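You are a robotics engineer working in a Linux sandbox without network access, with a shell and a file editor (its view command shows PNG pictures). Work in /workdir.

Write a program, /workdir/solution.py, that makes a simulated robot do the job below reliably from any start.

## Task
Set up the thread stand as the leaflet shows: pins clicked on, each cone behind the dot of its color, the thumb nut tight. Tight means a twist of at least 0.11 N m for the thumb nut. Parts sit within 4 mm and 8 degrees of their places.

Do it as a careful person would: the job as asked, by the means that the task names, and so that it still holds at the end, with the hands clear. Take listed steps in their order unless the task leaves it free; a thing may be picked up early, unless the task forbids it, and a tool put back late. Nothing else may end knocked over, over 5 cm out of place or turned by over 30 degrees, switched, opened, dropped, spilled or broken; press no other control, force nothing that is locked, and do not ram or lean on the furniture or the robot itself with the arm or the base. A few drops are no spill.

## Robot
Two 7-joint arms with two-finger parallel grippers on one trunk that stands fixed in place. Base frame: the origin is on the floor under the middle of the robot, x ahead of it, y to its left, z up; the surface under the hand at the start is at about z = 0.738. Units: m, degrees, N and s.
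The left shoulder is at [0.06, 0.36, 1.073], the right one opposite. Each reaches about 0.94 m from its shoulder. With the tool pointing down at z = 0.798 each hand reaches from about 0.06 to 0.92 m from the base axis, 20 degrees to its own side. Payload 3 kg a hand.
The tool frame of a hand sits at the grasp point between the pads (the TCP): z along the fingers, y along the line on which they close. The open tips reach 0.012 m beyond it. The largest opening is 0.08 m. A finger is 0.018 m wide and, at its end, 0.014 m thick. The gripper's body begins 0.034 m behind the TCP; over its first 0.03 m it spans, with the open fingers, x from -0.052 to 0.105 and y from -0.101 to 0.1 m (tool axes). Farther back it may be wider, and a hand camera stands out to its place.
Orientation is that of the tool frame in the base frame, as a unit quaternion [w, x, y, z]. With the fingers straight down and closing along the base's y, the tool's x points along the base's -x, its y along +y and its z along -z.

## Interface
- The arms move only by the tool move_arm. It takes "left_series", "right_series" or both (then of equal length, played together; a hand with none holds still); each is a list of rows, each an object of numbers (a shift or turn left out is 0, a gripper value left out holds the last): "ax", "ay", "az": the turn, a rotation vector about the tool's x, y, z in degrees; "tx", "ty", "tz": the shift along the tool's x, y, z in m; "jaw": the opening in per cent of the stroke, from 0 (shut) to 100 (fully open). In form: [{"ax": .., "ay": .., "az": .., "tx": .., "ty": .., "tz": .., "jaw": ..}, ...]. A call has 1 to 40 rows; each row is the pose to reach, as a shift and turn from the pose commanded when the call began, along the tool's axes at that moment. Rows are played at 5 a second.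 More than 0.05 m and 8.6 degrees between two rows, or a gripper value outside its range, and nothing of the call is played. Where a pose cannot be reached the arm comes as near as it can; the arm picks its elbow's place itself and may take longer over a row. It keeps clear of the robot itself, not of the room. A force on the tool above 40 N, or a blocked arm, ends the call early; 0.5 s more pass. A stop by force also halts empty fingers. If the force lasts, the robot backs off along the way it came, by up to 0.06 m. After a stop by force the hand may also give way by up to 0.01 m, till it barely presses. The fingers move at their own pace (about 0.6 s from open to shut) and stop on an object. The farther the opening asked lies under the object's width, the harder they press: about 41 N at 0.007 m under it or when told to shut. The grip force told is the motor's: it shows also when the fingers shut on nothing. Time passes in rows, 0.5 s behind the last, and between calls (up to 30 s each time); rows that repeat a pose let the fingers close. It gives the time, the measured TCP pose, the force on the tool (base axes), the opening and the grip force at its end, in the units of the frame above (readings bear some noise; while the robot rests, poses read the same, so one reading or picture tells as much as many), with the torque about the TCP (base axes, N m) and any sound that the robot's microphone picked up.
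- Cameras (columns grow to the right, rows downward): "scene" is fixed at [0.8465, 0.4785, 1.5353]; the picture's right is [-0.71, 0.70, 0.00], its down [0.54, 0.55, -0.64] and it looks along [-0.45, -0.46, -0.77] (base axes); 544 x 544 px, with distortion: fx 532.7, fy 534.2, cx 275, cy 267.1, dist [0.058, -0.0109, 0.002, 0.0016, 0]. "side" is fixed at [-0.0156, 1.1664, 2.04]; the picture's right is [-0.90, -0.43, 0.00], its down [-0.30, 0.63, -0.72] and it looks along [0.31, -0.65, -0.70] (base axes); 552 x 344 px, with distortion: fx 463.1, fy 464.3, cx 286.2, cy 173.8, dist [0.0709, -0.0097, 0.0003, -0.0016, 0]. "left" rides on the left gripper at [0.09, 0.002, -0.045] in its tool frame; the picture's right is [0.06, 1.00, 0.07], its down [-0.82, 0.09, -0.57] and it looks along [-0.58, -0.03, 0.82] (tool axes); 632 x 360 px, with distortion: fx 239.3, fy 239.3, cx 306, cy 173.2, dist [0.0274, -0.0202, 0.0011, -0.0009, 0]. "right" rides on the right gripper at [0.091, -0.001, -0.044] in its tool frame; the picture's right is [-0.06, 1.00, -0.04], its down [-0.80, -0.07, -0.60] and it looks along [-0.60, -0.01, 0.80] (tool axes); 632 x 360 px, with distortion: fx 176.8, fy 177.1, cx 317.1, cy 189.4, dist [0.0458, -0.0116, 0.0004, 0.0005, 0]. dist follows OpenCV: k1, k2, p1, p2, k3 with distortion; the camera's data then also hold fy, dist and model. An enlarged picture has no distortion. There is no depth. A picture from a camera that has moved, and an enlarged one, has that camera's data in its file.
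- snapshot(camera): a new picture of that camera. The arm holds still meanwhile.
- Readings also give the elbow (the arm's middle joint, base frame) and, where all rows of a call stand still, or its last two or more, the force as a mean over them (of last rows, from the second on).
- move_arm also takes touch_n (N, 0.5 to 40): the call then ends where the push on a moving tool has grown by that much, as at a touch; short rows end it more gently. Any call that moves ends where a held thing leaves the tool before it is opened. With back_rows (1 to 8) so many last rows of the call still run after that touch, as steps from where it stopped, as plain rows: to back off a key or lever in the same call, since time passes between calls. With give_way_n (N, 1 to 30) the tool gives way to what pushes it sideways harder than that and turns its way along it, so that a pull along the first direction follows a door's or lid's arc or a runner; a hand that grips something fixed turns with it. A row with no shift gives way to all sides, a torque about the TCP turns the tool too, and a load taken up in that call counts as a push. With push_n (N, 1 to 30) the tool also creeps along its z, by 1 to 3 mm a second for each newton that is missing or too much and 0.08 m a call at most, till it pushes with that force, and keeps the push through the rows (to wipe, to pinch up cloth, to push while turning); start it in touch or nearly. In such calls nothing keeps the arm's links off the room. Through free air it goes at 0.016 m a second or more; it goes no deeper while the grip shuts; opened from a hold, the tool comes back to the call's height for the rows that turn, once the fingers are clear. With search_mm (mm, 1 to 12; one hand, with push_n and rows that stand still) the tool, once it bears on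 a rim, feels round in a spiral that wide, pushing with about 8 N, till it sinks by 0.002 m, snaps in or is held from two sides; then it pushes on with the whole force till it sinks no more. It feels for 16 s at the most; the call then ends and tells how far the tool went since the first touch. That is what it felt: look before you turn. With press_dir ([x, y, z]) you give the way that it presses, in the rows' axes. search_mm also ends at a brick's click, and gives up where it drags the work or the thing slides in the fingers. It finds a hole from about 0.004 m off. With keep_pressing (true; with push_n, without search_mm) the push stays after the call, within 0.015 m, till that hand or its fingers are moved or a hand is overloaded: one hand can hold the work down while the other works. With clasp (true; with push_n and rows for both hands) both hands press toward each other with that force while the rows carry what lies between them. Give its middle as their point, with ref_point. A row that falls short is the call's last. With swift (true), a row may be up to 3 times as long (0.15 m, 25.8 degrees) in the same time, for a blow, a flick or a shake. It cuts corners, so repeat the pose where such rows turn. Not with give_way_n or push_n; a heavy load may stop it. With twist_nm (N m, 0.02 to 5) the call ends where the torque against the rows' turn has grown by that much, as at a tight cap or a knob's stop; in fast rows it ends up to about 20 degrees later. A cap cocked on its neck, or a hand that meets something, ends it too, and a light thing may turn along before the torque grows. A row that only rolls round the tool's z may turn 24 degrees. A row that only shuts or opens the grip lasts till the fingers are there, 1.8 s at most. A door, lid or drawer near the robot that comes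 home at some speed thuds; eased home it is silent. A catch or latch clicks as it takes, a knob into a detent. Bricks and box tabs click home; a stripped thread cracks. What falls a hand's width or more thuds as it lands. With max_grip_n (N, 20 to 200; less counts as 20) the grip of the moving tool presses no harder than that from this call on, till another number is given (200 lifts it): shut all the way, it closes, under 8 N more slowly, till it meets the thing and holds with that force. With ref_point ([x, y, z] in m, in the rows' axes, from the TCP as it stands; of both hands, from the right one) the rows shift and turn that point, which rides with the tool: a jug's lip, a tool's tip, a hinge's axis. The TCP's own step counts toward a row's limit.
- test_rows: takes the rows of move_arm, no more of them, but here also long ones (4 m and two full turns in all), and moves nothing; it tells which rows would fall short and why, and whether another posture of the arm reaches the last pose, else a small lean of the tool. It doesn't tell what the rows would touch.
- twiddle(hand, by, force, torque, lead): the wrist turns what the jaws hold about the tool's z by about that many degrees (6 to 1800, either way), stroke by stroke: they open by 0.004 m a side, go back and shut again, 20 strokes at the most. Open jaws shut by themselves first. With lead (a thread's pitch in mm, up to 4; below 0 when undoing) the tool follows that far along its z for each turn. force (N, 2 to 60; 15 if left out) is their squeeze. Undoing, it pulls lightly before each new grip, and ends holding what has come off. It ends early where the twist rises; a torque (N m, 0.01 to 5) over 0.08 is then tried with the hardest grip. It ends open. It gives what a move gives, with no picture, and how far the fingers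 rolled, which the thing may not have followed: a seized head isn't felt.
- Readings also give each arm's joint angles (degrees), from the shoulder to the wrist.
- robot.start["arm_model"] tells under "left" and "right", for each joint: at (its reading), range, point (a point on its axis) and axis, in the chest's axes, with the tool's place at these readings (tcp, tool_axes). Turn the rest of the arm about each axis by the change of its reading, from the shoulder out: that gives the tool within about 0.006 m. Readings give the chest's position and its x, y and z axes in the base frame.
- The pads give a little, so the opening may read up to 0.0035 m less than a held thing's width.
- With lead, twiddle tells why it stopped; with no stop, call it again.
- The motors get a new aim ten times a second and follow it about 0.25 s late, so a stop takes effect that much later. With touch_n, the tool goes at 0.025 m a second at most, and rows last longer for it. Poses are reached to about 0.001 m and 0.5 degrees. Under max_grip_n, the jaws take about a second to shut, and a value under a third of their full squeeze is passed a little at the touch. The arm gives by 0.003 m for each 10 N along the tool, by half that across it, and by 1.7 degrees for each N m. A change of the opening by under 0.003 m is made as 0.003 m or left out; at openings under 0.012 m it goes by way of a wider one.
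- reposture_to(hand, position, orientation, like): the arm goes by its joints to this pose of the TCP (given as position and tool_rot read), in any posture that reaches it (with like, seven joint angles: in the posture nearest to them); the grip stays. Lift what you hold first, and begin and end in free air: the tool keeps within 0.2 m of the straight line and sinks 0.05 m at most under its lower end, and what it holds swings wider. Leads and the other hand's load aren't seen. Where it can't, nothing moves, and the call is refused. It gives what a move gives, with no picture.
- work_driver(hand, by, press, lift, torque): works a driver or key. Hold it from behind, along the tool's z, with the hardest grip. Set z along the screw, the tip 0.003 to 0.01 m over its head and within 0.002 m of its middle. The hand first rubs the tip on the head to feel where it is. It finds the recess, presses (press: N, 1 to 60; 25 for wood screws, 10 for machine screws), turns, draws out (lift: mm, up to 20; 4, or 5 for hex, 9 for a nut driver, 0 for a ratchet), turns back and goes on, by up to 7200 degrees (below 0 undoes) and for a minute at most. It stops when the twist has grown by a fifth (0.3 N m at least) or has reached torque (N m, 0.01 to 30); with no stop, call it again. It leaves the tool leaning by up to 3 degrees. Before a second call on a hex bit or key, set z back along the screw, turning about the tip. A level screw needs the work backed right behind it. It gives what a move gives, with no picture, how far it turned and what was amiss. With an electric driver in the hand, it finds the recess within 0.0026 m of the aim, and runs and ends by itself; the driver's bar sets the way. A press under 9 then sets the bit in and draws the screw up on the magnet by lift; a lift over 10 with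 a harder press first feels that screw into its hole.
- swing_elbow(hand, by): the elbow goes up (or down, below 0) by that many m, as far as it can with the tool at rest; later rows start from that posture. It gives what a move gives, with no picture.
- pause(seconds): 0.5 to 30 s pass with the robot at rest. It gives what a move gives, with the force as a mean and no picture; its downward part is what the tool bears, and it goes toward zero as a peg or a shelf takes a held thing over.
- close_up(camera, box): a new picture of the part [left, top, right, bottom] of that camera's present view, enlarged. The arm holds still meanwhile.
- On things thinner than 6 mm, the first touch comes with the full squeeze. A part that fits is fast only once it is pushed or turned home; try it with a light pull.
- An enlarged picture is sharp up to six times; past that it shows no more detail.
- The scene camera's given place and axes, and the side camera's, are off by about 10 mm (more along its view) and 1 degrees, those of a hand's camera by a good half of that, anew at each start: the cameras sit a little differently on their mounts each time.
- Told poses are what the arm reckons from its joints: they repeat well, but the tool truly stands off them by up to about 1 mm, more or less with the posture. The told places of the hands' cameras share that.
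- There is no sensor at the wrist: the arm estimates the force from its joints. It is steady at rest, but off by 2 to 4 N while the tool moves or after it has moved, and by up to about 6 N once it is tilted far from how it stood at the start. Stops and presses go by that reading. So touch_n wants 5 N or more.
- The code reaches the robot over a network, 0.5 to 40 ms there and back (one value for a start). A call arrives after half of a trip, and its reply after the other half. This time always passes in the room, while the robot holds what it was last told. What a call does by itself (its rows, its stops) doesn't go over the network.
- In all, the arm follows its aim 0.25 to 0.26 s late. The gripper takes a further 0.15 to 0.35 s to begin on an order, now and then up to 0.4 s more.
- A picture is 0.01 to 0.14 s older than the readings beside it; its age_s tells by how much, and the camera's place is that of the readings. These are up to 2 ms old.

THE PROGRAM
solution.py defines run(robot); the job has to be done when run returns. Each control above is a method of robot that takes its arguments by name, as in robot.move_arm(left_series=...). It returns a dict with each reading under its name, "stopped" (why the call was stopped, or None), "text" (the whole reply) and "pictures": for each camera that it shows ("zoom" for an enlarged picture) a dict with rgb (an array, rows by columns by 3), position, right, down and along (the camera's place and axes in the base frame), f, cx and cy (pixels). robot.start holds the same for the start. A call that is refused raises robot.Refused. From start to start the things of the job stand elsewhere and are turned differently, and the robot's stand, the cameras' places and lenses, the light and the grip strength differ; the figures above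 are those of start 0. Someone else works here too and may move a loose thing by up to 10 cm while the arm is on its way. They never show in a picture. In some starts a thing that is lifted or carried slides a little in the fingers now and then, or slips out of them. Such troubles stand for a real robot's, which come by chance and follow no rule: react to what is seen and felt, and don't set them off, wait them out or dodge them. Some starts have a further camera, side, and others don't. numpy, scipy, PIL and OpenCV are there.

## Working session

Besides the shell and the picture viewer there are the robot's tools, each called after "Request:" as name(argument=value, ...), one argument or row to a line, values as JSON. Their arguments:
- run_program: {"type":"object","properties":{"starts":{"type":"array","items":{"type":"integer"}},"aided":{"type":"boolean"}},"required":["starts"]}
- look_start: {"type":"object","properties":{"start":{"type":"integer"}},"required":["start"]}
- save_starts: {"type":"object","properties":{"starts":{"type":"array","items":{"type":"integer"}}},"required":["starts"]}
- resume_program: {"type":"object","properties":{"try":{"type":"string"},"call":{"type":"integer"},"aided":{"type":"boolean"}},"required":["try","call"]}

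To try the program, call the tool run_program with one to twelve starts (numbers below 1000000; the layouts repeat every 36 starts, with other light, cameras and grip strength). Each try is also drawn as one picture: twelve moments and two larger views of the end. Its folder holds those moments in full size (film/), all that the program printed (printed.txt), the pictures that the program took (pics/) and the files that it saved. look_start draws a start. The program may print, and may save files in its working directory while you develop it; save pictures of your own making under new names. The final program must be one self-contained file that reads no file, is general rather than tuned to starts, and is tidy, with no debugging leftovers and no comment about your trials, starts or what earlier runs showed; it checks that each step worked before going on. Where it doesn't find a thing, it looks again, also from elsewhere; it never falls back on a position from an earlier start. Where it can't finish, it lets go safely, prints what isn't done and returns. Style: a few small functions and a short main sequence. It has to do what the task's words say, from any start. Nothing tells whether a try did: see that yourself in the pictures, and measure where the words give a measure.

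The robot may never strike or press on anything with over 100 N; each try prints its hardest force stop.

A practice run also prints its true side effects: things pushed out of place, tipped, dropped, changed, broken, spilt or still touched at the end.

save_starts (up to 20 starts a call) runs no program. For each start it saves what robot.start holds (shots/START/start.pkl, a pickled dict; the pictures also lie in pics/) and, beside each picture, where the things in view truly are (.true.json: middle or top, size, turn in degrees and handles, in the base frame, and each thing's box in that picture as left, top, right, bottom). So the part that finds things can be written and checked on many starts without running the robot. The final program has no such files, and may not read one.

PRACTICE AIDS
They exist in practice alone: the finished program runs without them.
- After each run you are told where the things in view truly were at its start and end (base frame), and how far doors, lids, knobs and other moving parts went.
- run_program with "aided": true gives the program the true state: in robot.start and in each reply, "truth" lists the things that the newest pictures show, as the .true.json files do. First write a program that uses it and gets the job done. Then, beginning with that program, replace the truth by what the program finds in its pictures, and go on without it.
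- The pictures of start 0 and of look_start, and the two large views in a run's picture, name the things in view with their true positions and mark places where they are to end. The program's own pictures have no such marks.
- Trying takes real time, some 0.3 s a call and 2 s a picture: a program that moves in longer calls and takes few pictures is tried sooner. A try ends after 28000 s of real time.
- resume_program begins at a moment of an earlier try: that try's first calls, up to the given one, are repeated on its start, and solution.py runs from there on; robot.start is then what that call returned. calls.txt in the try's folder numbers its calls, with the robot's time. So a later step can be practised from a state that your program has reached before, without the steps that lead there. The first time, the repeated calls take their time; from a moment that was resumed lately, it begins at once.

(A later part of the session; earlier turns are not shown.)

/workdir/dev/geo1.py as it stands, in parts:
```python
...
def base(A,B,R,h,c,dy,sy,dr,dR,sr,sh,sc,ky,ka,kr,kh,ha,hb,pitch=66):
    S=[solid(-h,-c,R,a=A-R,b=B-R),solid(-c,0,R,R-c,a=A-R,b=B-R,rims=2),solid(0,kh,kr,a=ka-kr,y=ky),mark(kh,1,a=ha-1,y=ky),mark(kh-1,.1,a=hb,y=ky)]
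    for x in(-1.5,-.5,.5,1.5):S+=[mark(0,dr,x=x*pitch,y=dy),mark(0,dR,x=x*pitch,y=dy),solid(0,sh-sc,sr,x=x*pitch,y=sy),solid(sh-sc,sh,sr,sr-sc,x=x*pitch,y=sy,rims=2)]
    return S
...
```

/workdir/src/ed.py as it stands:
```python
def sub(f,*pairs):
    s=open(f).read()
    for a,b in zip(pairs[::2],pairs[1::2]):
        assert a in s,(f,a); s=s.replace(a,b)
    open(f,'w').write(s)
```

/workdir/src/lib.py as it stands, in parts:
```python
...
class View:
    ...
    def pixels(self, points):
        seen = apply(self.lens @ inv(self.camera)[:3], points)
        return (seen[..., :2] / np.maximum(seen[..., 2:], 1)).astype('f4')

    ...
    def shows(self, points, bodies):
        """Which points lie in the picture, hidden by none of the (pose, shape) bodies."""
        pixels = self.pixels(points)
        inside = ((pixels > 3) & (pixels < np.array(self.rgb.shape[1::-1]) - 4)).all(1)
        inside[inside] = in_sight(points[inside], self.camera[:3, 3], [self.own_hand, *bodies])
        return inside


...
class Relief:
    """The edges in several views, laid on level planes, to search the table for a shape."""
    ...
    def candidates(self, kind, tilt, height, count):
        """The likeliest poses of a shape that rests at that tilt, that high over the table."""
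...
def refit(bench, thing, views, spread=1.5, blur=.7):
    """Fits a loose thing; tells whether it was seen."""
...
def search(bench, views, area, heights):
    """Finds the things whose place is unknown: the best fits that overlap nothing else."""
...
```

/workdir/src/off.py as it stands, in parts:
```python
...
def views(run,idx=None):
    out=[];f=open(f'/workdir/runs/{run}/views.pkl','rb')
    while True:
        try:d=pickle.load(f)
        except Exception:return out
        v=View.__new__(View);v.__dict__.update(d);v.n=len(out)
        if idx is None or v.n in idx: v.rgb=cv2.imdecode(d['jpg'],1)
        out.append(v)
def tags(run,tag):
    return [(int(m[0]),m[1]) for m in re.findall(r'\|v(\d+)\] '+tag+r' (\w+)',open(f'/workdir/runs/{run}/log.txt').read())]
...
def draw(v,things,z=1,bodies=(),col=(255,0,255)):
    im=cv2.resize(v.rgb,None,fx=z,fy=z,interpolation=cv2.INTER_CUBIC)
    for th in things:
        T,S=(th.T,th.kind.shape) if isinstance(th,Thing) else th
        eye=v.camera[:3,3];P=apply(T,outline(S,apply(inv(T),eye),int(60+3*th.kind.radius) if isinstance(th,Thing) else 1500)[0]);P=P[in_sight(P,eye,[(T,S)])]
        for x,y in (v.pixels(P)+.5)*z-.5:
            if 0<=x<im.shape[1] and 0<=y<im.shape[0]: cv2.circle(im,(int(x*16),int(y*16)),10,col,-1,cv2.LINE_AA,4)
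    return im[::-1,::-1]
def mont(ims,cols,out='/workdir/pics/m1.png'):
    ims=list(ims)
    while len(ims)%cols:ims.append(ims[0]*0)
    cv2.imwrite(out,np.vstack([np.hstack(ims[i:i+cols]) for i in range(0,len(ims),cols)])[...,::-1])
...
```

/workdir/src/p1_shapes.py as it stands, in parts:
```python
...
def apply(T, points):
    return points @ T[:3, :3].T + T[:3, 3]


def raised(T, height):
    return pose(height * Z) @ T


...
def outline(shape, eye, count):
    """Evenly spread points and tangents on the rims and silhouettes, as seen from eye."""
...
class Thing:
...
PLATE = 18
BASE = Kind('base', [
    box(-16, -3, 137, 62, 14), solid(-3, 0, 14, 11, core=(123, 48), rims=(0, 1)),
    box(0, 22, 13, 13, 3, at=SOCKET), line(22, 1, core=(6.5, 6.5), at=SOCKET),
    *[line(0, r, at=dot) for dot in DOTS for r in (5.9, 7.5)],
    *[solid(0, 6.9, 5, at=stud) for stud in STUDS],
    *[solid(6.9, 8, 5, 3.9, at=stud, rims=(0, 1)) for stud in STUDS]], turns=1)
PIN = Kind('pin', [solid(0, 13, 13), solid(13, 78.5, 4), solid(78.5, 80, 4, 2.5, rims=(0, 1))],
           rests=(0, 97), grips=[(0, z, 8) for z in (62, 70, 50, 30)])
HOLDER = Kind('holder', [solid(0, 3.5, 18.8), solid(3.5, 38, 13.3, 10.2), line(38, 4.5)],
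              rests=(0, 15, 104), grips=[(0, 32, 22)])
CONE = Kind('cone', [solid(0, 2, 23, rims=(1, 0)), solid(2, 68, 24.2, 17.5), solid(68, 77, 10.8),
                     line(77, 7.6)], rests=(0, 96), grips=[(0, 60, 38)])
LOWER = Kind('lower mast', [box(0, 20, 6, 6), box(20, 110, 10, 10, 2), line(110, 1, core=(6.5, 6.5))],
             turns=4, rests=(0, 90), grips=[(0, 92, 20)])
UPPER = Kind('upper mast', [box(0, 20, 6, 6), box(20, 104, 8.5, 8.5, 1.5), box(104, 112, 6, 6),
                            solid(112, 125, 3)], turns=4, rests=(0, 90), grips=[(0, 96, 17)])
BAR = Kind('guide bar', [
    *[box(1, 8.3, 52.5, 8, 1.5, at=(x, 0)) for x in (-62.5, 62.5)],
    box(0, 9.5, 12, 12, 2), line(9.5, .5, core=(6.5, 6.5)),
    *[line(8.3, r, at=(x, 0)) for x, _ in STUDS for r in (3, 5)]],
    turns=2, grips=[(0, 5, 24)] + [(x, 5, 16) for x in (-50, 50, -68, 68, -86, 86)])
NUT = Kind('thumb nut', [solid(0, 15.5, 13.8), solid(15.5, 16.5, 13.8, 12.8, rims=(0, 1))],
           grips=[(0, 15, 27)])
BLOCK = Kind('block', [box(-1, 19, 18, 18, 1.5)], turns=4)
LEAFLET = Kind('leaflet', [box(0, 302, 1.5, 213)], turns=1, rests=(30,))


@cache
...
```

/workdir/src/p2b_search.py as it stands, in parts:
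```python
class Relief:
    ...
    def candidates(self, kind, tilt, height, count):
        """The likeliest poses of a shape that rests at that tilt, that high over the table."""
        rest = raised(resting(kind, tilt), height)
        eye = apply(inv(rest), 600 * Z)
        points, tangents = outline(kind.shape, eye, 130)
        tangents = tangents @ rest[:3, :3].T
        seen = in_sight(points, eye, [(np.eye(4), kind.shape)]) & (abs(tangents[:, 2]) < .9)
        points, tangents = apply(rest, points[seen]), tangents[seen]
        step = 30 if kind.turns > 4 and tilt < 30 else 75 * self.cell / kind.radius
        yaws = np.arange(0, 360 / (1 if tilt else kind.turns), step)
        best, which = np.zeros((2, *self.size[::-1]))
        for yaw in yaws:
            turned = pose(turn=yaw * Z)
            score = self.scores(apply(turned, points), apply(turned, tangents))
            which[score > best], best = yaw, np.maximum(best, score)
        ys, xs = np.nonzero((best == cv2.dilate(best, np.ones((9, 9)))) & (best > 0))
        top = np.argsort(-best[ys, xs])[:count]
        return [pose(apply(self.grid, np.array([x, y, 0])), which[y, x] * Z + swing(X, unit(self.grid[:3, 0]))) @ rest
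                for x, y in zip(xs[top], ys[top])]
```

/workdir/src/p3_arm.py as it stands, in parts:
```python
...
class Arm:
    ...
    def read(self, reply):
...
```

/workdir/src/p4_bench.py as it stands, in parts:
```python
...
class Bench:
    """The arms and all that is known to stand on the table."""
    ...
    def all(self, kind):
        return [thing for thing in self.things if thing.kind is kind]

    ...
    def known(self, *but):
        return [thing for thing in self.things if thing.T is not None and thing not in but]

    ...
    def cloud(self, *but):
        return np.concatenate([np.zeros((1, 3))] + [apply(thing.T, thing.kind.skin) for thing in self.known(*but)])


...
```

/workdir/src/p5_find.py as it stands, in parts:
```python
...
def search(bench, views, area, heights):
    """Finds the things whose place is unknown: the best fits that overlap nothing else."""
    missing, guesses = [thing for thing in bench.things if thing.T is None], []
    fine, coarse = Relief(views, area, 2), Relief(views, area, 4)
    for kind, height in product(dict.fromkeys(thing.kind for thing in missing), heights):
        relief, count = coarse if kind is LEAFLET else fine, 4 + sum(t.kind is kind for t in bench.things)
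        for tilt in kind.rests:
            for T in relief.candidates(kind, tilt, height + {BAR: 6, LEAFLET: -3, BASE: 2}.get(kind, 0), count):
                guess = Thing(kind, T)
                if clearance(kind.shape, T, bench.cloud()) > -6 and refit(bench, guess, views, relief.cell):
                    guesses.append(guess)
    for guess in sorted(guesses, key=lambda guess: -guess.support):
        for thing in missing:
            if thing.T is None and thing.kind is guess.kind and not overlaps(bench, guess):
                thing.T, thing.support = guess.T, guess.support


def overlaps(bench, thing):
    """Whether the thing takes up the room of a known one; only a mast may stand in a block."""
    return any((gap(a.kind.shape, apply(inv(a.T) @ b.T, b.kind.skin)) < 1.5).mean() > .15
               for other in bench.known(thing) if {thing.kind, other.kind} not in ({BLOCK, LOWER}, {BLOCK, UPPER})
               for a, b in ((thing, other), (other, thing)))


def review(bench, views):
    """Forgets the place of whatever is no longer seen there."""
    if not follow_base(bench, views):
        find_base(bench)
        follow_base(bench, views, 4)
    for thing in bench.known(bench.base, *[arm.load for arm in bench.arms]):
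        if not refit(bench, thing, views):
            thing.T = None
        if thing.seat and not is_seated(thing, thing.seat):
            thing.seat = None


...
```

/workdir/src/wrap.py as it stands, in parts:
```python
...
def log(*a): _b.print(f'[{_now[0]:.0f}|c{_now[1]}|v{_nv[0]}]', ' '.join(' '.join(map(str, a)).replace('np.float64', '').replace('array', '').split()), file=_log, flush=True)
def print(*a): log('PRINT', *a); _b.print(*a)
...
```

Request:
run_program(
  starts=[0,3,11,15],
  aided=true,
)

```text
start 0: the program ran to its end; ended at 841 s after 606 calls; force stops 0; side effects: thread knob is still touched; picture: runs/010_start0/film.png
truly, at the start (base frame, m): thread stand base middle [0.466, 0.098, 0.765], turned -89.0 degrees; cone holder middle [0.59, -0.263, 0.764], turned -81.0 degrees; red thread cone middle [0.381, 0.372, 0.783], turned -141.0 degrees; cone holder middle [0.383, -0.242, 0.764], turned 102.0 degrees; blue thread cone middle [0.527, 0.306, 0.783], turned 96.0 degrees; cone holder middle [0.454, -0.17, 0.764], turned 141.0 degrees; yellow thread cone middle [0.432, 0.271, 0.783], turned 132.0 degrees; cone holder middle [0.528, -0.231, 0.764], turned 2.0 degrees; black thread cone middle [0.457, 0.379, 0.783], turned -83.0 degrees; lower mast middle [0.594, -0.136, 0.801], turned -89.0 degrees; upper mast middle [0.595, -0.216, 0.809], turned -89.0 degrees; thread guide bar middle [0.591, 0.101, 0.758], turned 82.0 degrees; spool pin middle [0.337, 0.193, 0.754], turned 57.0 degrees; spool pin middle [0.338, 0.106, 0.785], turned 150.0 degrees; spool pin middle [0.338, 0.023, 0.785], turned 128.0 degrees; spool pin middle [0.365, -0.045, 0.785], turned 74.0 degrees
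truly, at the end (base frame, m): thread stand base middle [0.466, 0.098, 0.765], turned -89.0 degrees; cone holder middle [0.45, -0.001, 0.795], turned -7.0 degrees; red thread cone middle [0.445, 0.196, 0.819], turned -112.0 degrees; cone holder middle [0.446, 0.197, 0.795], turned -2.0 degrees; blue thread cone middle [0.448, 0.13, 0.819], turned -98.0 degrees; cone holder middle [0.449, 0.064, 0.795], turned 5.0 degrees; yellow thread cone middle [0.449, 0.064, 0.818], turned -168.0 degrees; cone holder middle [0.448, 0.131, 0.795], turned 122.0 degrees; black thread cone middle [0.451, -0.002, 0.819], turned 112.0 degrees; lower mast middle [0.51, 0.099, 0.82], turned 1.0 degrees; upper mast middle [0.51, 0.099, 0.918], turned 91.0 degrees; thread guide bar middle [0.51, 0.099, 0.965], turned 91.0 degrees; spool pin middle [0.446, 0.197, 0.803], turned 16.0 degrees; spool pin middle [0.447, 0.131, 0.803], turned -167.0 degrees; spool pin middle [0.449, 0.065, 0.803], turned 69.0 degrees; spool pin middle [0.45, -0.001, 0.803], turned 106.0 degrees
the hand met something at the pin; looking again
Traceback (most recent call last):
  File "solution.py", line 1105, in run
    try: _run(_Robot(robot))
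         ~~~~^^^^^^^^^^^^^^^
  File "solution.py", line 1063, in run
    mount(bench, kind)
    ~~~~~^^^^^^^^^^^^^
  File "solution.py", line 1050, in mount
    put(bench, plan)
    ~~~^^^^^^^^^^^^^
  File "solution.py", line 987, in put
    raise SystemError('nut')
SystemError: nut

start 3: the program ran to its end; ended at 861 s after 609 calls; force stops 0; side effects: thread knob is still touched; picture: runs/010_start3/film.png
truly, at the start (base frame, m): thread stand base middle [0.655, -0.004, 0.766], turned -136.0 degrees; cone holder middle [0.676, -0.159, 0.765], turned -173.0 degrees; red thread cone middle [0.944, 0.258, 0.785], turned -117.0 degrees; cone holder middle [0.42, -0.054, 0.765], turned -79.0 degrees; blue thread cone middle [0.862, 0.312, 0.785], turned 162.0 degrees; cone holder middle [0.466, -0.155, 0.765], turned -119.0 degrees; yellow thread cone middle [0.9, 0.127, 0.785], turned 178.0 degrees; cone holder middle [0.541, -0.311, 0.762], turned -123.0 degrees; black thread cone middle [0.849, 0.19, 0.785], turned 81.0 degrees; lower mast middle [0.559, -0.236, 0.802], turned 134.0 degrees; upper mast middle [0.619, -0.184, 0.81], turned -39.0 degrees; thread guide bar middle [0.776, -0.036, 0.759], turned 50.0 degrees; spool pin middle [0.684, 0.216, 0.786], turned -38.0 degrees; spool pin middle [0.627, 0.18, 0.786], turned 96.0 degrees; spool pin middle [0.586, 0.103, 0.786], turned 136.0 degrees; spool pin middle [0.477, 0.002, 0.755], turned 16.0 degrees
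truly, at the end (base frame, m): thread stand base middle [0.655, -0.004, 0.766], turned -136.0 degrees; cone holder middle [0.666, 0.032, 0.797], turned 37.0 degrees; red thread cone middle [0.713, 0.077, 0.82], turned 138.0 degrees; cone holder middle [0.713, 0.078, 0.797], turned 176.0 degrees; blue thread cone middle [0.666, 0.031, 0.82], turned -18.0 degrees; cone holder middle [0.571, -0.06, 0.796], turned -74.0 degrees; yellow thread cone middle [0.619, -0.015, 0.82], turned 103.0 degrees; cone holder middle [0.619, -0.015, 0.797], turned -5.0 degrees; black thread cone middle [0.571, -0.06, 0.82], turned 97.0 degrees; lower mast middle [0.686, -0.036, 0.821], turned -135.0 degrees; upper mast middle [0.686, -0.035, 0.919], turned 135.0 degrees; thread guide bar middle [0.685, -0.036, 0.966], turned 44.0 degrees; spool pin middle [0.666, 0.032, 0.805], turned -53.0 degrees; spool pin middle [0.713, 0.078, 0.805], turned 82.0 degrees; spool pin middle [0.619, -0.015, 0.805], turned 121.0 degrees; spool pin middle [0.571, -0.061, 0.805], turned 135.0 degrees
the holder has been moved; looking again
Traceback (most recent call last):
  File "solution.py", line 1105, in run
    try: _run(_Robot(robot))
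         ~~~~^^^^^^^^^^^^^^^
  File "solution.py", line 1063, in run
    mount(bench, kind)
    ~~~~~^^^^^^^^^^^^^
  File "solution.py", line 1050, in mount
    put(bench, plan)
    ~~~^^^^^^^^^^^^^
  File "solution.py", line 987, in put
    raise SystemError('nut')
SystemError: nut

start 11: the program ran to its end; ended at 547 s after 468 calls; force stops 0; side effects: thread pin3 is still touched; picture: runs/010_start11/film.png
truly, at the start (base frame, m): thread stand base middle [0.576, -0.025, 0.774], turned 92.0 degrees; cone holder middle [0.451, -0.204, 0.773], turned -172.0 degrees; red thread cone middle [0.587, 0.27, 0.792], turned -145.0 degrees; cone holder middle [0.427, -0.26, 0.773], turned -65.0 degrees; blue thread cone middle [0.529, 0.378, 0.792], turned -2.0 degrees; cone holder middle [0.588, -0.261, 0.773], turned 8.0 degrees; yellow thread cone middle [0.656, 0.282, 0.792], turned -99.0 degrees; cone holder middle [0.501, -0.198, 0.773], turned -28.0 degrees; black thread cone middle [0.614, 0.355, 0.792], turned -13.0 degrees; lower mast middle [0.692, -0.246, 0.81], turned -174.0 degrees; upper mast middle [0.697, -0.166, 0.818], turned 86.0 degrees; thread guide bar middle [0.722, 0.042, 0.767], turned 81.0 degrees; spool pin middle [0.463, 0.223, 0.763], turned 133.0 degrees; spool pin middle [0.475, 0.142, 0.763], turned -30.0 degrees; spool pin middle [0.458, 0.066, 0.763], turned -12.0 degrees; spool pin middle [0.446, -0.097, 0.763], turned 4.0 degrees
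truly, at the end (base frame, m): thread stand base middle [0.576, -0.025, 0.774], turned 92.0 degrees; cone holder middle [0.451, -0.204, 0.773], turned -172.0 degrees; red thread cone middle [0.587, 0.27, 0.792], turned -145.0 degrees; cone holder middle [0.427, -0.26, 0.773], turned -65.0 degrees; blue thread cone middle [0.529, 0.378, 0.792], turned -2.0 degrees; cone holder middle [0.588, -0.261, 0.773], turned 8.0 degrees; yellow thread cone middle [0.656, 0.282, 0.792], turned -99.0 degrees; cone holder middle [0.501, -0.198, 0.773], turned -28.0 degrees; black thread cone middle [0.614, 0.355, 0.792], turned -13.0 degrees; lower mast middle [0.692, -0.246, 0.81], turned -174.0 degrees; upper mast middle [0.697, -0.166, 0.818], turned 86.0 degrees; thread guide bar middle [0.722, 0.042, 0.767], turned 81.0 degrees; spool pin middle [0.463, 0.223, 0.763], turned 133.0 degrees; spool pin middle [0.475, 0.142, 0.763], turned -30.0 degrees; spool pin middle [0.458, 0.066, 0.763], turned -12.0 degrees; spool pin middle [0.589, 0.075, 0.845], turned -147.0 degrees
the base has been moved; looking again
the base has been moved; looking again
the base has been moved; looking again
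Traceback (most recent call last):
  File "solution.py", line 1050, in mount
    put(bench, plan)
    ~~~^^^^^^^^^^^^^
  File "solution.py", line 983, in put
    raise Trouble('the base has been moved')
<run_path>.Trouble: the base has been moved

During handling of the above exception, another exception occurred:

Traceback (most recent call last):
  File "solution.py", line 1105, in run
    try: _run(_Robot(robot))
         ~~~~^^^^^^^^^^^^^^^
  File "solution.py", line 1063, in run
    mount(bench, kind)
    ~~~~~^^^^^^^^^^^^^
  File "solution.py", line 1053, in mount
    log(halt())
        ~~~~^^
  File "solution.py", line 1096, in halt
    if _halts[0] > HALTS: raise SystemError('too many troubles')
                          ^^^^^^^^^^^^^^^^^^^^^^^^^^^^^^^^^^^^^^
SystemError: too many troubles

start 15: the program ran to its end; ended at 700 s after 548 calls; force stops 0; side effects: none; picture: runs/010_start15/film.png
truly, at the start (base frame, m): thread stand base middle [0.562, 0.041, 0.776], turned -67.0 degrees; cone holder middle [0.521, -0.164, 0.775], turned 72.0 degrees; red thread cone middle [0.445, 0.283, 0.794], turned -127.0 degrees; cone holder middle [0.651, -0.259, 0.775], turned -48.0 degrees; blue thread cone middle [0.35, 0.239, 0.794], turned -19.0 degrees; cone holder middle [0.592, -0.162, 0.775], turned -119.0 degrees; yellow thread cone middle [0.518, 0.262, 0.794], turned -16.0 degrees; cone holder middle [0.688, -0.112, 0.775], turned -58.0 degrees; black thread cone middle [0.397, 0.196, 0.794], turned 113.0 degrees; lower mast middle [0.807, -0.081, 0.812], turned 44.0 degrees; upper mast middle [0.851, -0.147, 0.82], turned 115.0 degrees; thread guide bar middle [0.692, 0.086, 0.769], turned 136.0 degrees; spool pin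 middle [0.418, 0.026, 0.796], turned 163.0 degrees; spool pin middle [0.448, -0.001, 0.796], turned -85.0 degrees; spool pin middle [0.494, -0.055, 0.796], turned -137.0 degrees; spool pin middle [0.52, -0.112, 0.796], turned 86.0 degrees
truly, at the end (base frame, m): thread stand base middle [0.562, 0.041, 0.776], turned -67.0 degrees; cone holder middle [0.532, 0.065, 0.806], turned -48.0 degrees; red thread cone middle [0.445, 0.283, 0.794], turned -127.0 degrees; cone holder middle [0.558, 0.003, 0.806], turned -19.0 degrees; blue thread cone middle [0.35, 0.239, 0.794], turned -19.0 degrees; cone holder middle [0.584, -0.057, 0.806], turned -89.0 degrees; yellow thread cone middle [0.558, 0.004, 0.83], turned -46.0 degrees; cone holder middle [0.506, 0.126, 0.806], turned -13.0 degrees; black thread cone middle [0.397, 0.196, 0.794], turned 113.0 degrees; lower mast middle [0.807, -0.081, 0.812], turned 44.0 degrees; upper mast middle [0.851, -0.147, 0.82], turned 115.0 degrees; thread guide bar middle [0.692, 0.086, 0.769], turned 136.0 degrees; spool pin middle [0.533, 0.065, 0.814], turned -179.0 degrees; spool pin middle [0.559, 0.004, 0.814], turned -131.0 degrees; spool pin middle [0.584, -0.057, 0.814], turned -44.0 degrees; spool pin middle [0.507, 0.125, 0.814], turned 145.0 degrees
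 approach
    travel(bench, arm, raised(goal, high), goal)
    ~~~~~~^^^^^^^^^^^^^^^^^^^^^^^^^^^^^^^^^^^^^^
  File "solution.py", line 586, in travel
    arm.read(arm.robot.reposture_to(hand=arm.side, position=(path[1, :3, 3] / 1000).tolist(),
             ~~~~~~~~~~~~~~~~~~~~~~^^^^^^^^^^^^^^^^^^^^^^^^^^^^^^^^^^^^^^^^^^^^^^^^^^^^^^^^^^
                                    orientation=[w, x, y, z], like=arm.solve(path[1:])[0][0].tolist()))
                                    ^^^^^^^^^^^^^^^^^^^^^^^^^^^^^^^^^^^^^^^^^^^^^^^^^^^^^^^^^^^^^^^^^^
  File "solution.py", line 1079, in f
    r = getattr(s._r, n)(**k); _now[0] = r.get('time', _now[0]); _now[1] += 1
           ~~~~~~~~~~~~^^
Refused: it found no way there; nothing moved
```

```bash
cd /workdir/runs; grep -v "survey" 010_start0/log.txt | cut -c1-190 | head -48; echo; tail -32 010_start0/log.txt | cut -c1-190
```

```text
[130|c127|v66] base 0.53 [466.2 97.8 763.3] [ -0. -0. -88.9]
[130|c127|v66] PLAN pin [365. -46. 785.] left lean -0 grip [ 0. 0. 62.] open 19 cost 3 -> [ 99 -18 0]
[168|c131|v66] joints [-48.6 -26.1 101.3 133. 35.6 47.4 14. ] [ 21. 6. 32. 135. -5. 40. 43.]
[170|c134|v68] sight 0.81 [ 1.1 1. -1.2] [-0. 0. 0.1] over floor -0.5
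[173|c135|v68] lower [0.3 0.3 0. ] [-1.3 -1.6 -1.8]
[176|c138|v69] grip [((0.79), ([-0.4, 0.4, -0.7]), ([-0. , 0.5, -0. ])), ((0.77), ([-1.2, 0.4, -0.6]), ([-0. , 1.2, -0. ]))] 7.8
[179|c140|v69] joints [-63.3 -34.2 104. 127.8 43.4 51.6 29.6] [ 19. 10. 24. 130. -7. 41. 64.]
[181|c143|v71] base 0.78 [466. 98.9 763.2] [ -0. 0. -88.8]
[181|c144|v72] grip [((0.79), ([-0.1, 0. , -0.2]), ([ 0. , 0.1, -0. ])), ((0.79), ([-0.4, 0. , -0.1]), ([ 0. , 0.5, -0. ]))] 7.8
[183|c145|v72] lower [ 0.3 -1. 0.9] [ 0.3 -2.7 0.2]
[184|c146|v72] move_arm STOP stopped in row 4 (left hand): the force on the tool changed by as much as was asked; the commanded pose now lies on the row's line, as far along as the tool got
[184|c146|v72] lower [-0.3 -0.5 3.9] [ 0.1 -0.7 -5.2]
[185|c147|v72] press 8 [450.5 -1.1 827.9] [-1.6 1.1 7.5]
[187|c148|v72] press 15 [450.6 -1.2 827.5] [-1.7 1. 14.4]
[188|c149|v72] move_arm ['heard: snap']
[188|c149|v72] press 28 [451.6 -1. 823.9] [-5.2 3.6 29.4]
[190|c150|v72] press 2 [451.1 -0.9 824. ] [ 2.4 -1.2 1.5]
[193|c153|v73] sits 0.87 [ 0.3 0.4 -0.9] [0. 0. 0.]
[193|c153|v73] PLAN pin [338. 105. 785.] right lean -0 grip [ 0. 0. 62.] open 19 cost 3 -> [-33 -18 0]
[206|c158|v73] joints [ 38.5 10.8 20.8 128.1 -5.7 42.1 -58.2] [ 32. 11. 27. 128. -8. 42. -57.]
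[208|c161|v75] sight 0.81 [-0.8 0.6 -1.6] [0. 0. 0.] over floor -1.3
[211|c162|v75] lower [-0.3 1.1 0.2] [0.4 4.3 1. ]
[214|c165|v76] grip [((0.8), ([-0.2, 0. , -0.3]), ([-0.1, 0.4, 0. ])), ((0.81), ([-0.8, 0. , -0.2]), ([-0.1, 1. , 0. ]))] 8.1
[217|c167|v76] joints [ 27. 25.2 26.5 109.3 -13.3 48.6 -105.8] [ 33. 24. 20. 110. -9. 48. -108.]
[219|c170|v78] base 0.64 [465.4 97.8 762. ] [ -0. -0. -88.7]
[219|c171|v79] grip [((0.7), ([-0.1, -0.1, -0. ]), ([0. , 0.1, 0. ])), ((0.69), ([-0.6, -0.1, 0.1]), ([0. , 0.6, 0. ]))] 8.1
[221|c172|v79] lower [-0.2 -0.1 0.5] [0.2 2.6 0.3]
[222|c173|v79] move_arm STOP stopped in row 4 (right hand): the force on the tool changed by as much as was asked; the commanded pose now lies on the row's line, as far along as the tool go
[222|c173|v79] lower [-0.2 0.7 5.1] [ 1.8 1.3 -0.2]
[224|c174|v79] press 8 [446. 131.9 828.9] [ 0.3 -0.7 8.3]
[225|c175|v79] press 15 [446. 132.1 828.1] [-0.6 -0.1 14.3]
[227|c176|v79] move_arm ['heard: snap']
[227|c176|v79] press 28 [446.3 132.3 823.6] [-6.2 -3.7 28.7]
[228|c177|v79] press 2 [446. 131.4 823.4] [1.5 3.5 1.5]
[231|c180|v80] sits 0.85 [-0.4 -0.1 -0.7] [-0. -0. 0.]
[231|c180|v80] PLAN pin [337. 192. 753.] right lean 85 grip [-11.9 -0. 48.5] open 14 cost 22 -> [-99 -18 0]
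[237|c183|v80] joints [ 39.8 39.2 32.8 93.8 -33.6 72.3 -151.6] [ 45. 37. 26. 94. -29. 71. -154.]
[239|c186|v82] sight 0.68 [-0.9 -0.4 -0.9] [-0.9 0.8 0.8] over floor -1.7
[242|c187|v82] move_arm STOP stopped in row 13 (right hand): the force on the tool changed by as much as was asked; the commanded pose now lies on the row's line, as far along as the tool g
[242|c187|v82] lower [1. 0.6 6. ] [ 0.2 4.4 -0.5]
[242|c187|v82] PRINT the hand met something at the pin; looking again
[242|c187|v82] None
[295|c246|v114] base 0.52 [466.1 97.8 763.2] [ -0. -0. -88.9]
[295|c246|v114] PLAN pin [338. 22. 785.] left lean -0 grip [-0. 0. 62.] open 19 cost 4 -> [ 33 -18 0]
[316|c250|v114] joints [-54.2 21.1 102.4 146.7 -31.3 42.3 89.5] [ 21. -6. 30. 148. 5. 37. 63.]
[318|c253|v116] sight 0.8 [ 1. 1.4 -0.6] [ 0. -0. -0.] over floor -0.4
[321|c254|v116] lower [-0.4 0.6 0.8] [-0.7 -1.9 -0.5]
[324|c257|v117] grip [((0.75), ([-0.2, 0.9, 0.1]), ([-0.2, -0.8, -0. ])), ((0.79), ([-1.4, 0.8, -0.8]), ([-0.4, 1.2, -0. ]))] 7.8

[764|c549|v200] sight 0.7 [ 0.4 -0.2 -0.4] [-0. 0. -0.7] over floor 1.7
[768|c550|v200] lower [0.2 1.2 0.6] [-1.8 -1.1 -0.8]
[771|c553|v201] grip [((0.73), ([-0.2, -1.1, -0.7]), ([ 0.2, -0.4, -0.1])), ((0.75), ([ 0.5, -1.1, -1.2]), ([ 0.2, -0.7, -0.1]))] 17.1
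[778|c556|v201] joints [-23.5 -6.8 52.3 124. 6.2 60.7 26.9] [ 14. -4. 16. 124. 1. 61. 30.]
[779|c559|v203] base 0.7 [466.5 98.3 763.1] [ -0. 0. -88.8]
[779|c560|v204] grip [((0.78), ([ 0.1, -0. , -0. ]), ([-0.1, 0.4, -0. ])), ((0.78), ([ 0.5, -0. , -0.4]), ([-0.1, -0.3, -0. ]))] 17.1
[781|c561|v204] lower [ 0.6 -0.4 -0.1] [ 0.3 -2. -0.3]
[783|c562|v204] lower [-0.4 0.1 0.3] [-0.7 -1.6 1.1]
[787|c565|v205] sits 0.81 [-0.3 -0.1 -0.2] [-0. -0. 0.]
[787|c565|v205] PLAN guide bar [591. 101. 759.] right lean -0 grip [-68. 0.1 13.8] open 27 cost 7 -> [ 0 44 196]
[797|c570|v205] joints [ -7.5 45.2 52.3 100.1 -40.9 57.2 -21.2] [ 26. 31. 12. 102. -7. 48. -41.]
[799|c573|v207] sight 0.7 [-1.1 -0. -0.8] [-0.2 -0.7 0.1] over floor 9.0
[802|c574|v207] lower [-0.1 -0.1 -0.2] [ 1.2 3.3 -0.1]
[805|c577|v208] grip [((0.68), ([-0.2, 0.7, 0.2]), ([-0. , 0.4, 0.1])), ((0.67), ([-0.2, 0.7, 0.3]), ([-0.1, 0.3, 0.1]))] 15.100000000000001
[809|c579|v208] joints [-27.6 24.5 77.5 105.9 -24.9 69.5 -33.7] [ 25. 7. 16. 107. -1. 65. -50.]
[810|c582|v210] base 0.53 [465.4 97.7 762.1] [ 0. 0. -88.8]
[810|c583|v211] grip [((0.71), ([-0.2, -0. , 0.1]), ([ 0. , -0.1, 0.1])), ((0.69), ([ 0.3, -0. , -0.1]), ([0. , 0. , 0.1]))] 15.100000000000001
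[813|c584|v211] lower [ 0.4 0.2 -0. ] [0.7 0.6 0.3]
[815|c585|v211] lower [ 0.3 -0.2 1. ] [-1.4 2.4 1.4]
[818|c588|v212] sits 0.78 [-0.2 -0. 2. ] [ 0.3 -0. -0.2]
[818|c588|v212] PLAN thumb nut [ 512. -144. 753.] right lean -0 grip [ 0. 0. 15.] open 38 cost 3 -> [ 0 44 217]
[822|c591|v212] joints [-46.9 32.7 70.8 134.1 -46.4 44.2 -63. ] [ 17. 10. 8. 137. -2. 32. -93.]
[824|c594|v214] sight 0.75 [-1.5 0.7 -0.5] [-0. -0. 0.2] over floor -0.6
[827|c595|v214] lower [-0.4 -0.3 -0.3] [ 0. 2.1 -0.7]
[830|c598|v215] grip [((0.76), ([-0.4, 0.8, 0.3]), ([ 0. , 1.2, -0. ])), ((0.78), ([-1.6, 0.9, 0.9]), ([-0.1, 1.3, -0. ]))] 27.2
[835|c600|v215] joints [ -8.4 29.5 65.5 95. -27. 72.2 -29.2] [ 28. 16. 19. 96. -4. 68. -43.]
[837|c603|v217] base 0.5 [464.9 98.4 760.4] [ 0. 0. -88.8]
[837|c604|v218] grip [((0.81), ([-0.3, 0. , 0.1]), ([-0. , 0.1, -0. ])), ((0.81), ([-1.4, 0.3, 0.8]), ([-0.3, -0.2, 0. ]))] 27.2
[839|c605|v218] lower [ 0.4 -0.1 0. ] [ 1.5 2.7 -0.6]
[840|c606|v218] lower [-0. -0.3 -0.6] [ 0.6 3.4 -0.2]
[840|c606|v218] PRINT Traceback (most recent call last): File "solution.py", line 1105, in run try: _run(_Robot(robot)) ~~~~^^^^^^^^^^^^^^^ File "solution.py", line 1063, in run mount(bench,
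[840|c606|v218] cpu 89
```

```bash
cd /workdir/runs; grep -v "survey" 010_start11/log.txt | grep "PLAN\|base\|joints\|snap\|sits\|repos" | cut -c1-170 | head -40; tail -6 010_start15/log.txt | cut -c1-330
```

```text
[145|c133|v66] base 0.61 [575.9 -25.1 772. ] [-0. -0. 92.4]
[238|c213|v114] base 0.61 [575.8 -25.1 771.7] [ 0. -0. 92.4]
[346|c318|v178] base 0.63 [575.8 -25.2 771.8] [-0. 0. 92.4]
[346|c318|v178] PLAN pin [446. -97. 763.] left lean 85 grip [-9. 0. 60.7] open 19 cost 13 -> [ 99 -18 0]
[386|c322|v178] joints [ -85.6 -45.2 121.9 102.8 50. 70.7 -160. ] [ 27. 29. 20. 106. 0. 55. -130.]
[399|c331|v181] joints [-59.6 -98.7 103. 127.9 21.5 23.4 -94.1] [ 34. 27. 14. 122. -99. 83. -32.]
[400|c334|v183] base 0.24 [575.8 -25.2 771.8] [ 0. 0. 92.]
[400|c334|v183] PRINT the base has been moved; looking again
[459|c396|v215] base 0.62 [575.7 -25.1 771.6] [-0. 0. 92.4]
[459|c396|v215] PLAN pin [ 489. 158. 1055.] left lean 83 grip [-8.2 0.1 61.2] open 16 cost 2 -> [ 99 -18 0]
[472|c398|v215] joints [-61.5 -89.8 103. 128.8 0.5 21.5 -79.3] [ 34. 27. 14. 122. -99. 84. -32.]
[474|c401|v217] base 0.28 [575.7 -25.1 771.6] [ 0. 0. 92.]
[474|c401|v217] PRINT the base has been moved; looking again
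[533|c463|v249] base 0.64 [575.7 -25.2 771.7] [-0. 0. 92.4]
[533|c463|v249] PLAN pin [ 489. 159. 1054.] left lean 83 grip [-8.2 0.1 61.2] open 16 cost 2 -> [ 99 -18 0]
[545|c465|v249] joints [-62.9 -85.1 103. 127.9 -10.6 22.7 -71. ] [ 35. 28. 13. 121. -99. 84. -32.]
[547|c468|v251] base 0.28 [575.7 -25.2 771.7] [ 0. 0. 92.1]
[547|c468|v251] PRINT the base has been moved; looking again
[547|c468|v251] PRINT Traceback (most recent call last): File "solution.py", line 1050, in mount put(bench, plan) ~~~^^^^^^^^^^^^^ File "solution.py", line 983, in put ra
[691|c541|v242] sits 0.89 [ 0.1 -0.1 0.3] [-0. -0. -0.]
[691|c541|v242] PLAN cone [350. 239. 794.] right lean -0 grip [ 0. 0. 60.] open 49 cost 2 -> [-33 -18 17]
[699|c546|v242] short right hand would fall short: row 9 (row 9: the arm would meet the other arm; short by 0.003 m and 1.0 degrees; another posture of the arm reaches the last pose)
[699|c546|v242] reposture
[700|c547|v242] PRINT approach travel(bench, arm, raised(goal, high), goal) ~~~~~~^^^^^^^^^^^^^^^^^^^^^^^^^^^^^^^^^^^^^^ File "solution.py", line 586, in travel arm.read(arm.robot.reposture_to(hand=arm.side, position=(path[1, :3, 3] / 1000).tolist(), ~~~~~~~~~~~~~~~~~~~~~~^^^^^^^^^^^^^^^^^^^^^^^^^^^^^^^^^^^^^^^^^^^^^^^^^^^^^^^^^
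[700|c547|v242] cpu 113
```

```bash
cd /workdir/src; grep -h "survey" ../runs/010_start1[15]/log.txt | sed "s/('pin', [0-9.]*), //g; s/('holder', [0-9.]*), //g; s/('cone', [0-9.]*), //g" | cut -c1-250; cat > t1.py <<'E'
from off import *
V=views('010_start11',[181,182,180,62]);sc=pickle.load(open('../runs/010_start11/scene_318.pkl','rb'))
B=Thing(BASE,sc['things'][0][1])
mont([draw(V[181],[B]),draw(V[182],[B]),draw(V[180],[]),draw(V[62],[])],2)
E
python t1.py
```

```text
[145|c133|v66] survey [('base', 0.0), ('leaflet', 0.78), ('block', 0.63), ('block', 0.59), ('lower mast', 0.62), ('upper mast', None), ('guide bar', 0.61), ('thumb nut', 0.66)]
[238|c213|v114] survey [('base', 0.0), ('leaflet', 0.73), ('block', 0.69), ('block', 0.73), ('lower mast', 0.73), ('upper mast', None), ('guide bar', 0.64), ('thumb nut', 0.68)]
[346|c318|v178] survey [('base', 0.0), ('leaflet', 0.71), ('block', 0.7), ('block', 0.74), ('lower mast', 0.73), ('upper mast', 0.62), ('guide bar', 0.63), ('thumb nut', 0.68)]
[459|c396|v215] survey [('base', 0.0), ('leaflet', 0.79), ('block', 0.74), ('block', 0.71), ('lower mast', 0.72), ('upper mast', 0.6), ('guide bar', 0.6), ('thumb nut', 0.66)]
[533|c463|v249] survey [('base', 0.0), ('leaflet', 0.81), ('block', 0.76), ('block', 0.7), ('lower mast', 0.71), ('upper mast', 0.61), ('guide bar', 0.63), ('thumb nut', 0.67)]
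[135|c127|v66] survey [('base', 0.0), ('leaflet', 0.72), ('block', None), ('block', None), ('lower mast', 0.57), ('upper mast', None), ('guide bar', 0.71), ('thumb nut', 0.74)]
[228|c206|v114] survey [('base', 0.0), ('leaflet', 0.64), ('block', None), ('block', None), ('lower mast', 0.53), ('upper mast', 0.45), ('guide bar', 0.69), ('thumb nut', 0.62)]
[335|c309|v178] survey [('base', 0.0), ('leaflet', 0.7), ('block', None), ('block', None), ('lower mast', 0.63), ('upper mast', 0.53), ('guide bar', 0.7), ('thumb nut', 0.66)]
```

View /workdir/pics/m1.png

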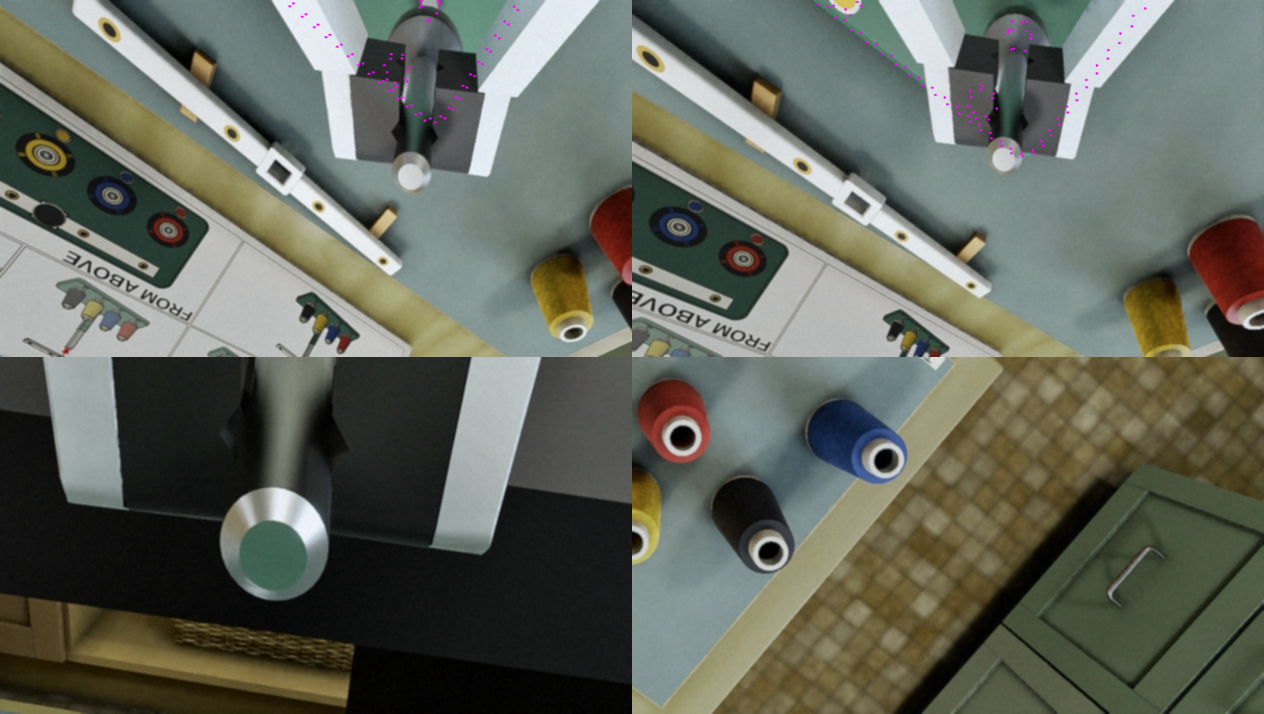

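```bash
cd /workdir/src; cat >> off.py <<'E'
NAMES={k.name:k for k in(BASE,PIN,HOLDER,CONE,LOWER,UPPER,BAR,NUT,BLOCK,LEAFLET)}
lib.log=lambda *a:None
def bench_at(run,call=None):
    fs=sorted(glob.glob(f'/workdir/runs/{run}/scene_*.pkl'),key=lambda f:int(re.search(r'_(\d+).pkl',f)[1]))
    sc=pickle.load(open(fs[0] if call is None else f'/workdir/runs/{run}/scene_{call}.pkl','rb'))
    class R: start=pickle.load(open(f'/workdir/runs/{run}/start.pkl','rb'))
    b=Bench(R);b.floor=sc['floor'];b.mat=Delaunay(sc['mat']);b.supports=sc['supports']
    for t,(n,T,s),k in zip(b.things,sc['things'],sc['seat']): t.T,t.support,t.seat=T,s,None if k is None else b.seats[k]
    for t,c in zip(b.things+b.seats,sc['colours']): t.colour=c
    for a in b.arms:
        if a.side in sc['mounts']: a.mount=sc['mounts'][a.side];b.workers.append(a)
    return b
E
cat > t1.py <<'E'
from off import *
ims=[]
for run in('010_start11','010_start15'):
    b=bench_at(run);V=views(run,range(34,66))[34:66];area=raised(b.base.T,-PLATE);R=Relief(V,area,2)
    up=b.all(UPPER)[0];true=up.T;tm=up.middle
    for t in b.things[1:]:t.T=None
    for T in R.candidates(UPPER,0,0,10):
        g=Thing(UPPER,T);d=norm(g.middle-tm);refit(b,g,V,2);print(round(d),round(g.support,2),round(norm(g.middle-tm)),end=' | ')
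    up.T=true;refit(b,up,V);print('true',up.support)
    for v in sorted(V,key=lambda v:-v.shows(up.corners,[]).sum())[:5]:
        x,y=v.pixels(tm[None])[0];ims.append(cv2.resize(cv2.getRectSubPix(v.rgb,(200,200),(float(x),float(y))),(250,250)))
mont(ims,5)
E
python t1.py; grep -A16 "PLAN pin.*lean -[56]" ../runs/010_start3/log.txt | cut -c1-170; grep -B4 "PRINT the hol" ../runs/010_start3/log.txt | cut -c1-170
```

```text
79 0.33 80 | 573 0.21 572 | 377 0.12 376 | 292 0.17 292 | 373 0.21 377 | 467 0.11 468 | 463 0.16 462 | 664 0.12 664 | 245 0.16 243 | 661 0.14 660 | true 0.5175915589798284
78 0.34 80 | 295 0.1 296 | 285 0.15 284 | 330 0.29 330 | 298 0.1 297 | 194 0.14 196 | 370 0.24 367 | 308 0.33 309 | 679 0.14 679 | 199 0.15 199 | true 0.505078226829321
[404|c290|v108] sits 0.79 [-0.4 0.4 1.4] [-0. 0. -0.1]
[404|c290|v108] PLAN holder [420. -54. 765.] right lean -0 grip [ 0. 0. 32.] open 33 cost 4 -> [ 99 -18 13]
[411|c294|v108] joints [-39.7 20.3 77.9 140.8 -31.8 39.6 48.6] [ 20. 4. 20. 142. -2. 34. 27.]
[413|c297|v110] sight 0.18 [-0.6 3.3 1. ] [ 0. -0. 0.1] over floor 1.9
[413|c297|v110] PRINT the holder has been moved; looking again
```

View /workdir/pics/m1.png

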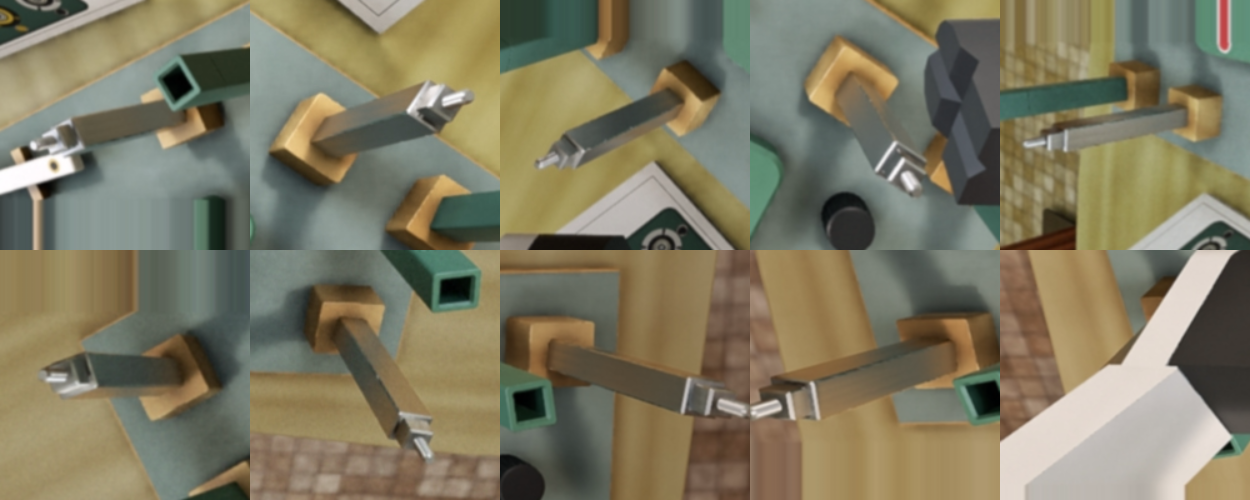

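```bash
cd /workdir/src; python - <<'E'
from ed import sub
sub('p2b_search.py',"""        eye = apply(inv(rest), 600 * Z)
        points, tangents = outline(kind.shape, eye, 130)
""","""        shape = np.r_[kind.shape, BLOCK.shape] if kind in MASTS and not tilt else kind.shape
        eye = apply(inv(rest), 600 * Z)
        points, tangents = outline(shape, eye, 130)
""","[(np.eye(4), kind.shape)]","[(np.eye(4), shape)]")
sub('p1_shapes.py',"turns=1, rests=(30,))\n","turns=1, rests=(30,))\nMASTS = LOWER, UPPER\n")
sub('p5_find.py',"""    missing, guesses = [thing for thing in bench.things if thing.T is None], []
""","""    missing, guesses = [thing for thing in bench.things if thing.T is None and thing.kind is not BLOCK], []
""","4 + sum(t.kind is kind for t in bench.things)","5 + len(bench.all(kind))",", BASE: 2}","}",
"""                thing.T, thing.support = guess.T, guess.support
""","""                thing.T, thing.support = guess.T, guess.support
    for block, (mast,) in zip(bench.all(BLOCK), map(bench.all, MASTS)):
        if mast.T is not None and mast.T[2, 2] > .99 and mast.T[2, 3] < bench.floor + 8:
            block.T = mast.T
""","bench.cloud()) > -6","cloud) > -6","Relief(views, area, 4)\n","Relief(views, area, 4)\n    cloud = bench.cloud(*bench.all(BLOCK))\n",
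'''of a known one; only a mast may stand in a block."""''','of a known one."""',
"""for other in bench.known(thing) if {thing.kind, other.kind} not in ({BLOCK, LOWER}, {BLOCK, UPPER})
               for a, b""","for other in bench.known(thing, *bench.all(BLOCK)) for a, b",
"bench.known(bench.base, *[arm.load","bench.known(bench.base, *bench.all(BLOCK), *[arm.load")
E
../build.sh wrap.py; cat > t1.py <<'E'
from off import *
for run in sys.argv[1:]:
    s=int(run.split('start')[1])
    if run.startswith('009'):
        a,e=tags(run,'survey')[0][0],0;TH=[Thing(NAMES[n],T) for n,T,_ in pickle.load(open(f'../runs/{run}/scene.pkl','rb'))['things'] if T is not None];e=a+32
    else:
        e=int(re.search(r'\|v(\d+)\] survey',open(f'../runs/{run}/log.txt').read())[1]);a=e-32;TH=bench_at(run).known()
    V=views(run,range(a,e))[a:e];area=raised(TH[0].T,-PLATE);R=Relief(V,area,2);o=[]
    for k in(PIN,HOLDER,CONE,LOWER,UPPER,BAR,NUT):
        C={}
        o.append(k.name[:5])
        for t in TH:
            if t.kind is k:
                tilt=min(k.rests,key=lambda r:abs(r-np.degrees(np.arccos(min(1,t.T[2,2])))))
                if tilt not in C:C[tilt]=[Thing(k,T).middle for T in R.candidates(k,tilt,6*(k is BAR),30)]
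                d=norm(C[tilt]-t.middle,axis=1);o.append(str(d.argmin()) if d.min()<7 else 'X')
    print(run,*o,flush=True)
E
python t1.py 009_start{0,1,2,4,5,6} & python t1.py 009_start8 010_start{0,3,11,15}; wait;  grep "PLAN pin\|PLAN hol" ../runs/010_start3/log.txt
```

```text
009_start8 pin 0 1 0 1 holde 3 2 1 0 cone 0 1 2 3 lower 0 upper guide 0 thumb 2
009_start0 pin 0 2 1 0 holde 0 2 1 3 cone 3 0 1 2 lower 0 upper guide 0 thumb 0
009_start1 pin 0 1 2 0 holde 3 0 1 2 cone 0 1 2 3 lower 0 upper guide 0 thumb 0
010_start0 pin 0 1 2 0 holde 1 2 0 3 cone 2 0 1 3 lower 0 upper 1 guide 0 thumb 0
009_start2 pin 0 1 0 1 holde 0 1 2 6 cone 3 0 1 2 lower upper guide 0 thumb 1
010_start3 pin 1 0 2 0 holde 0 2 1 7 cone 1 2 0 3 lower 0 upper 0 guide 0 thumb 0
009_start4 pin 1 0 3 2 holde 1 2 0 6 cone 1 0 2 3 lower 0 upper guide 0 thumb 0
010_start11 pin 3 2 1 0 holde 0 1 2 3 cone 1 0 2 3 lower 0 upper 0 guide 0 thumb 0
009_start5 pin 0 0 1 2 holde 1 0 3 2 cone 3 0 1 2 lower 0 upper guide 0 thumb 0
010_start15 pin 0 3 2 1 holde 3 0 1 2 cone 1 2 3 0 lower 0 upper 1 guide 0 thumb 0
009_start6 pin 2 0 1 0 holde 0 1 2 0 cone 2 1 0 3 lower 0 upper guide 0 thumb 2
[161|c138|v66] PLAN pin [477. 1. 756.] right lean 85 grip [-8.6 -0. 60.9] open 19 cost 10 -> [ 99 -18 0]
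[263|c188|v80] PLAN pin [586. 102. 786.] right lean -0 grip [ 0. 0. 62.] open 19 cost 3 -> [ 33 -18 0]
[295|c213|v87] PLAN pin [683. 216. 786.] left lean -0 grip [ 0. 0. 62.] open 19 cost 3 -> [-33 -18 0]
[333|c241|v94] PLAN pin [627. 179. 786.] right lean -0 grip [-0. -0. 62.] open 19 cost 3 -> [-99 -18 0]
[372|c269|v101] PLAN holder [ 541. -310. 763.] right lean -0 grip [ 0. 0. 32.] open 33 cost 5 -> [ 33 -18 13]
[404|c290|v108] PLAN holder [420. -54. 765.] right lean -0 grip [ 0. 0. 32.] open 33 cost 4 -> [ 99 -18 13]
[484|c362|v142] PLAN holder [ 466. -155. 765.] left lean -0 grip [ 0. 0. 32.] open 33 cost 4 -> [ 99 -18 13]
[525|c383|v149] PLAN holder [ 676. -159. 766.] right lean -0 grip [ 0. 0. 32.] open 33 cost 5 -> [-33 -18 13]
[563|c407|v156] PLAN holder [421. -23. 765.] left lean -0 grip [ 0. 0. 32.] open 33 cost 4 -> [-99 -18 13]
```

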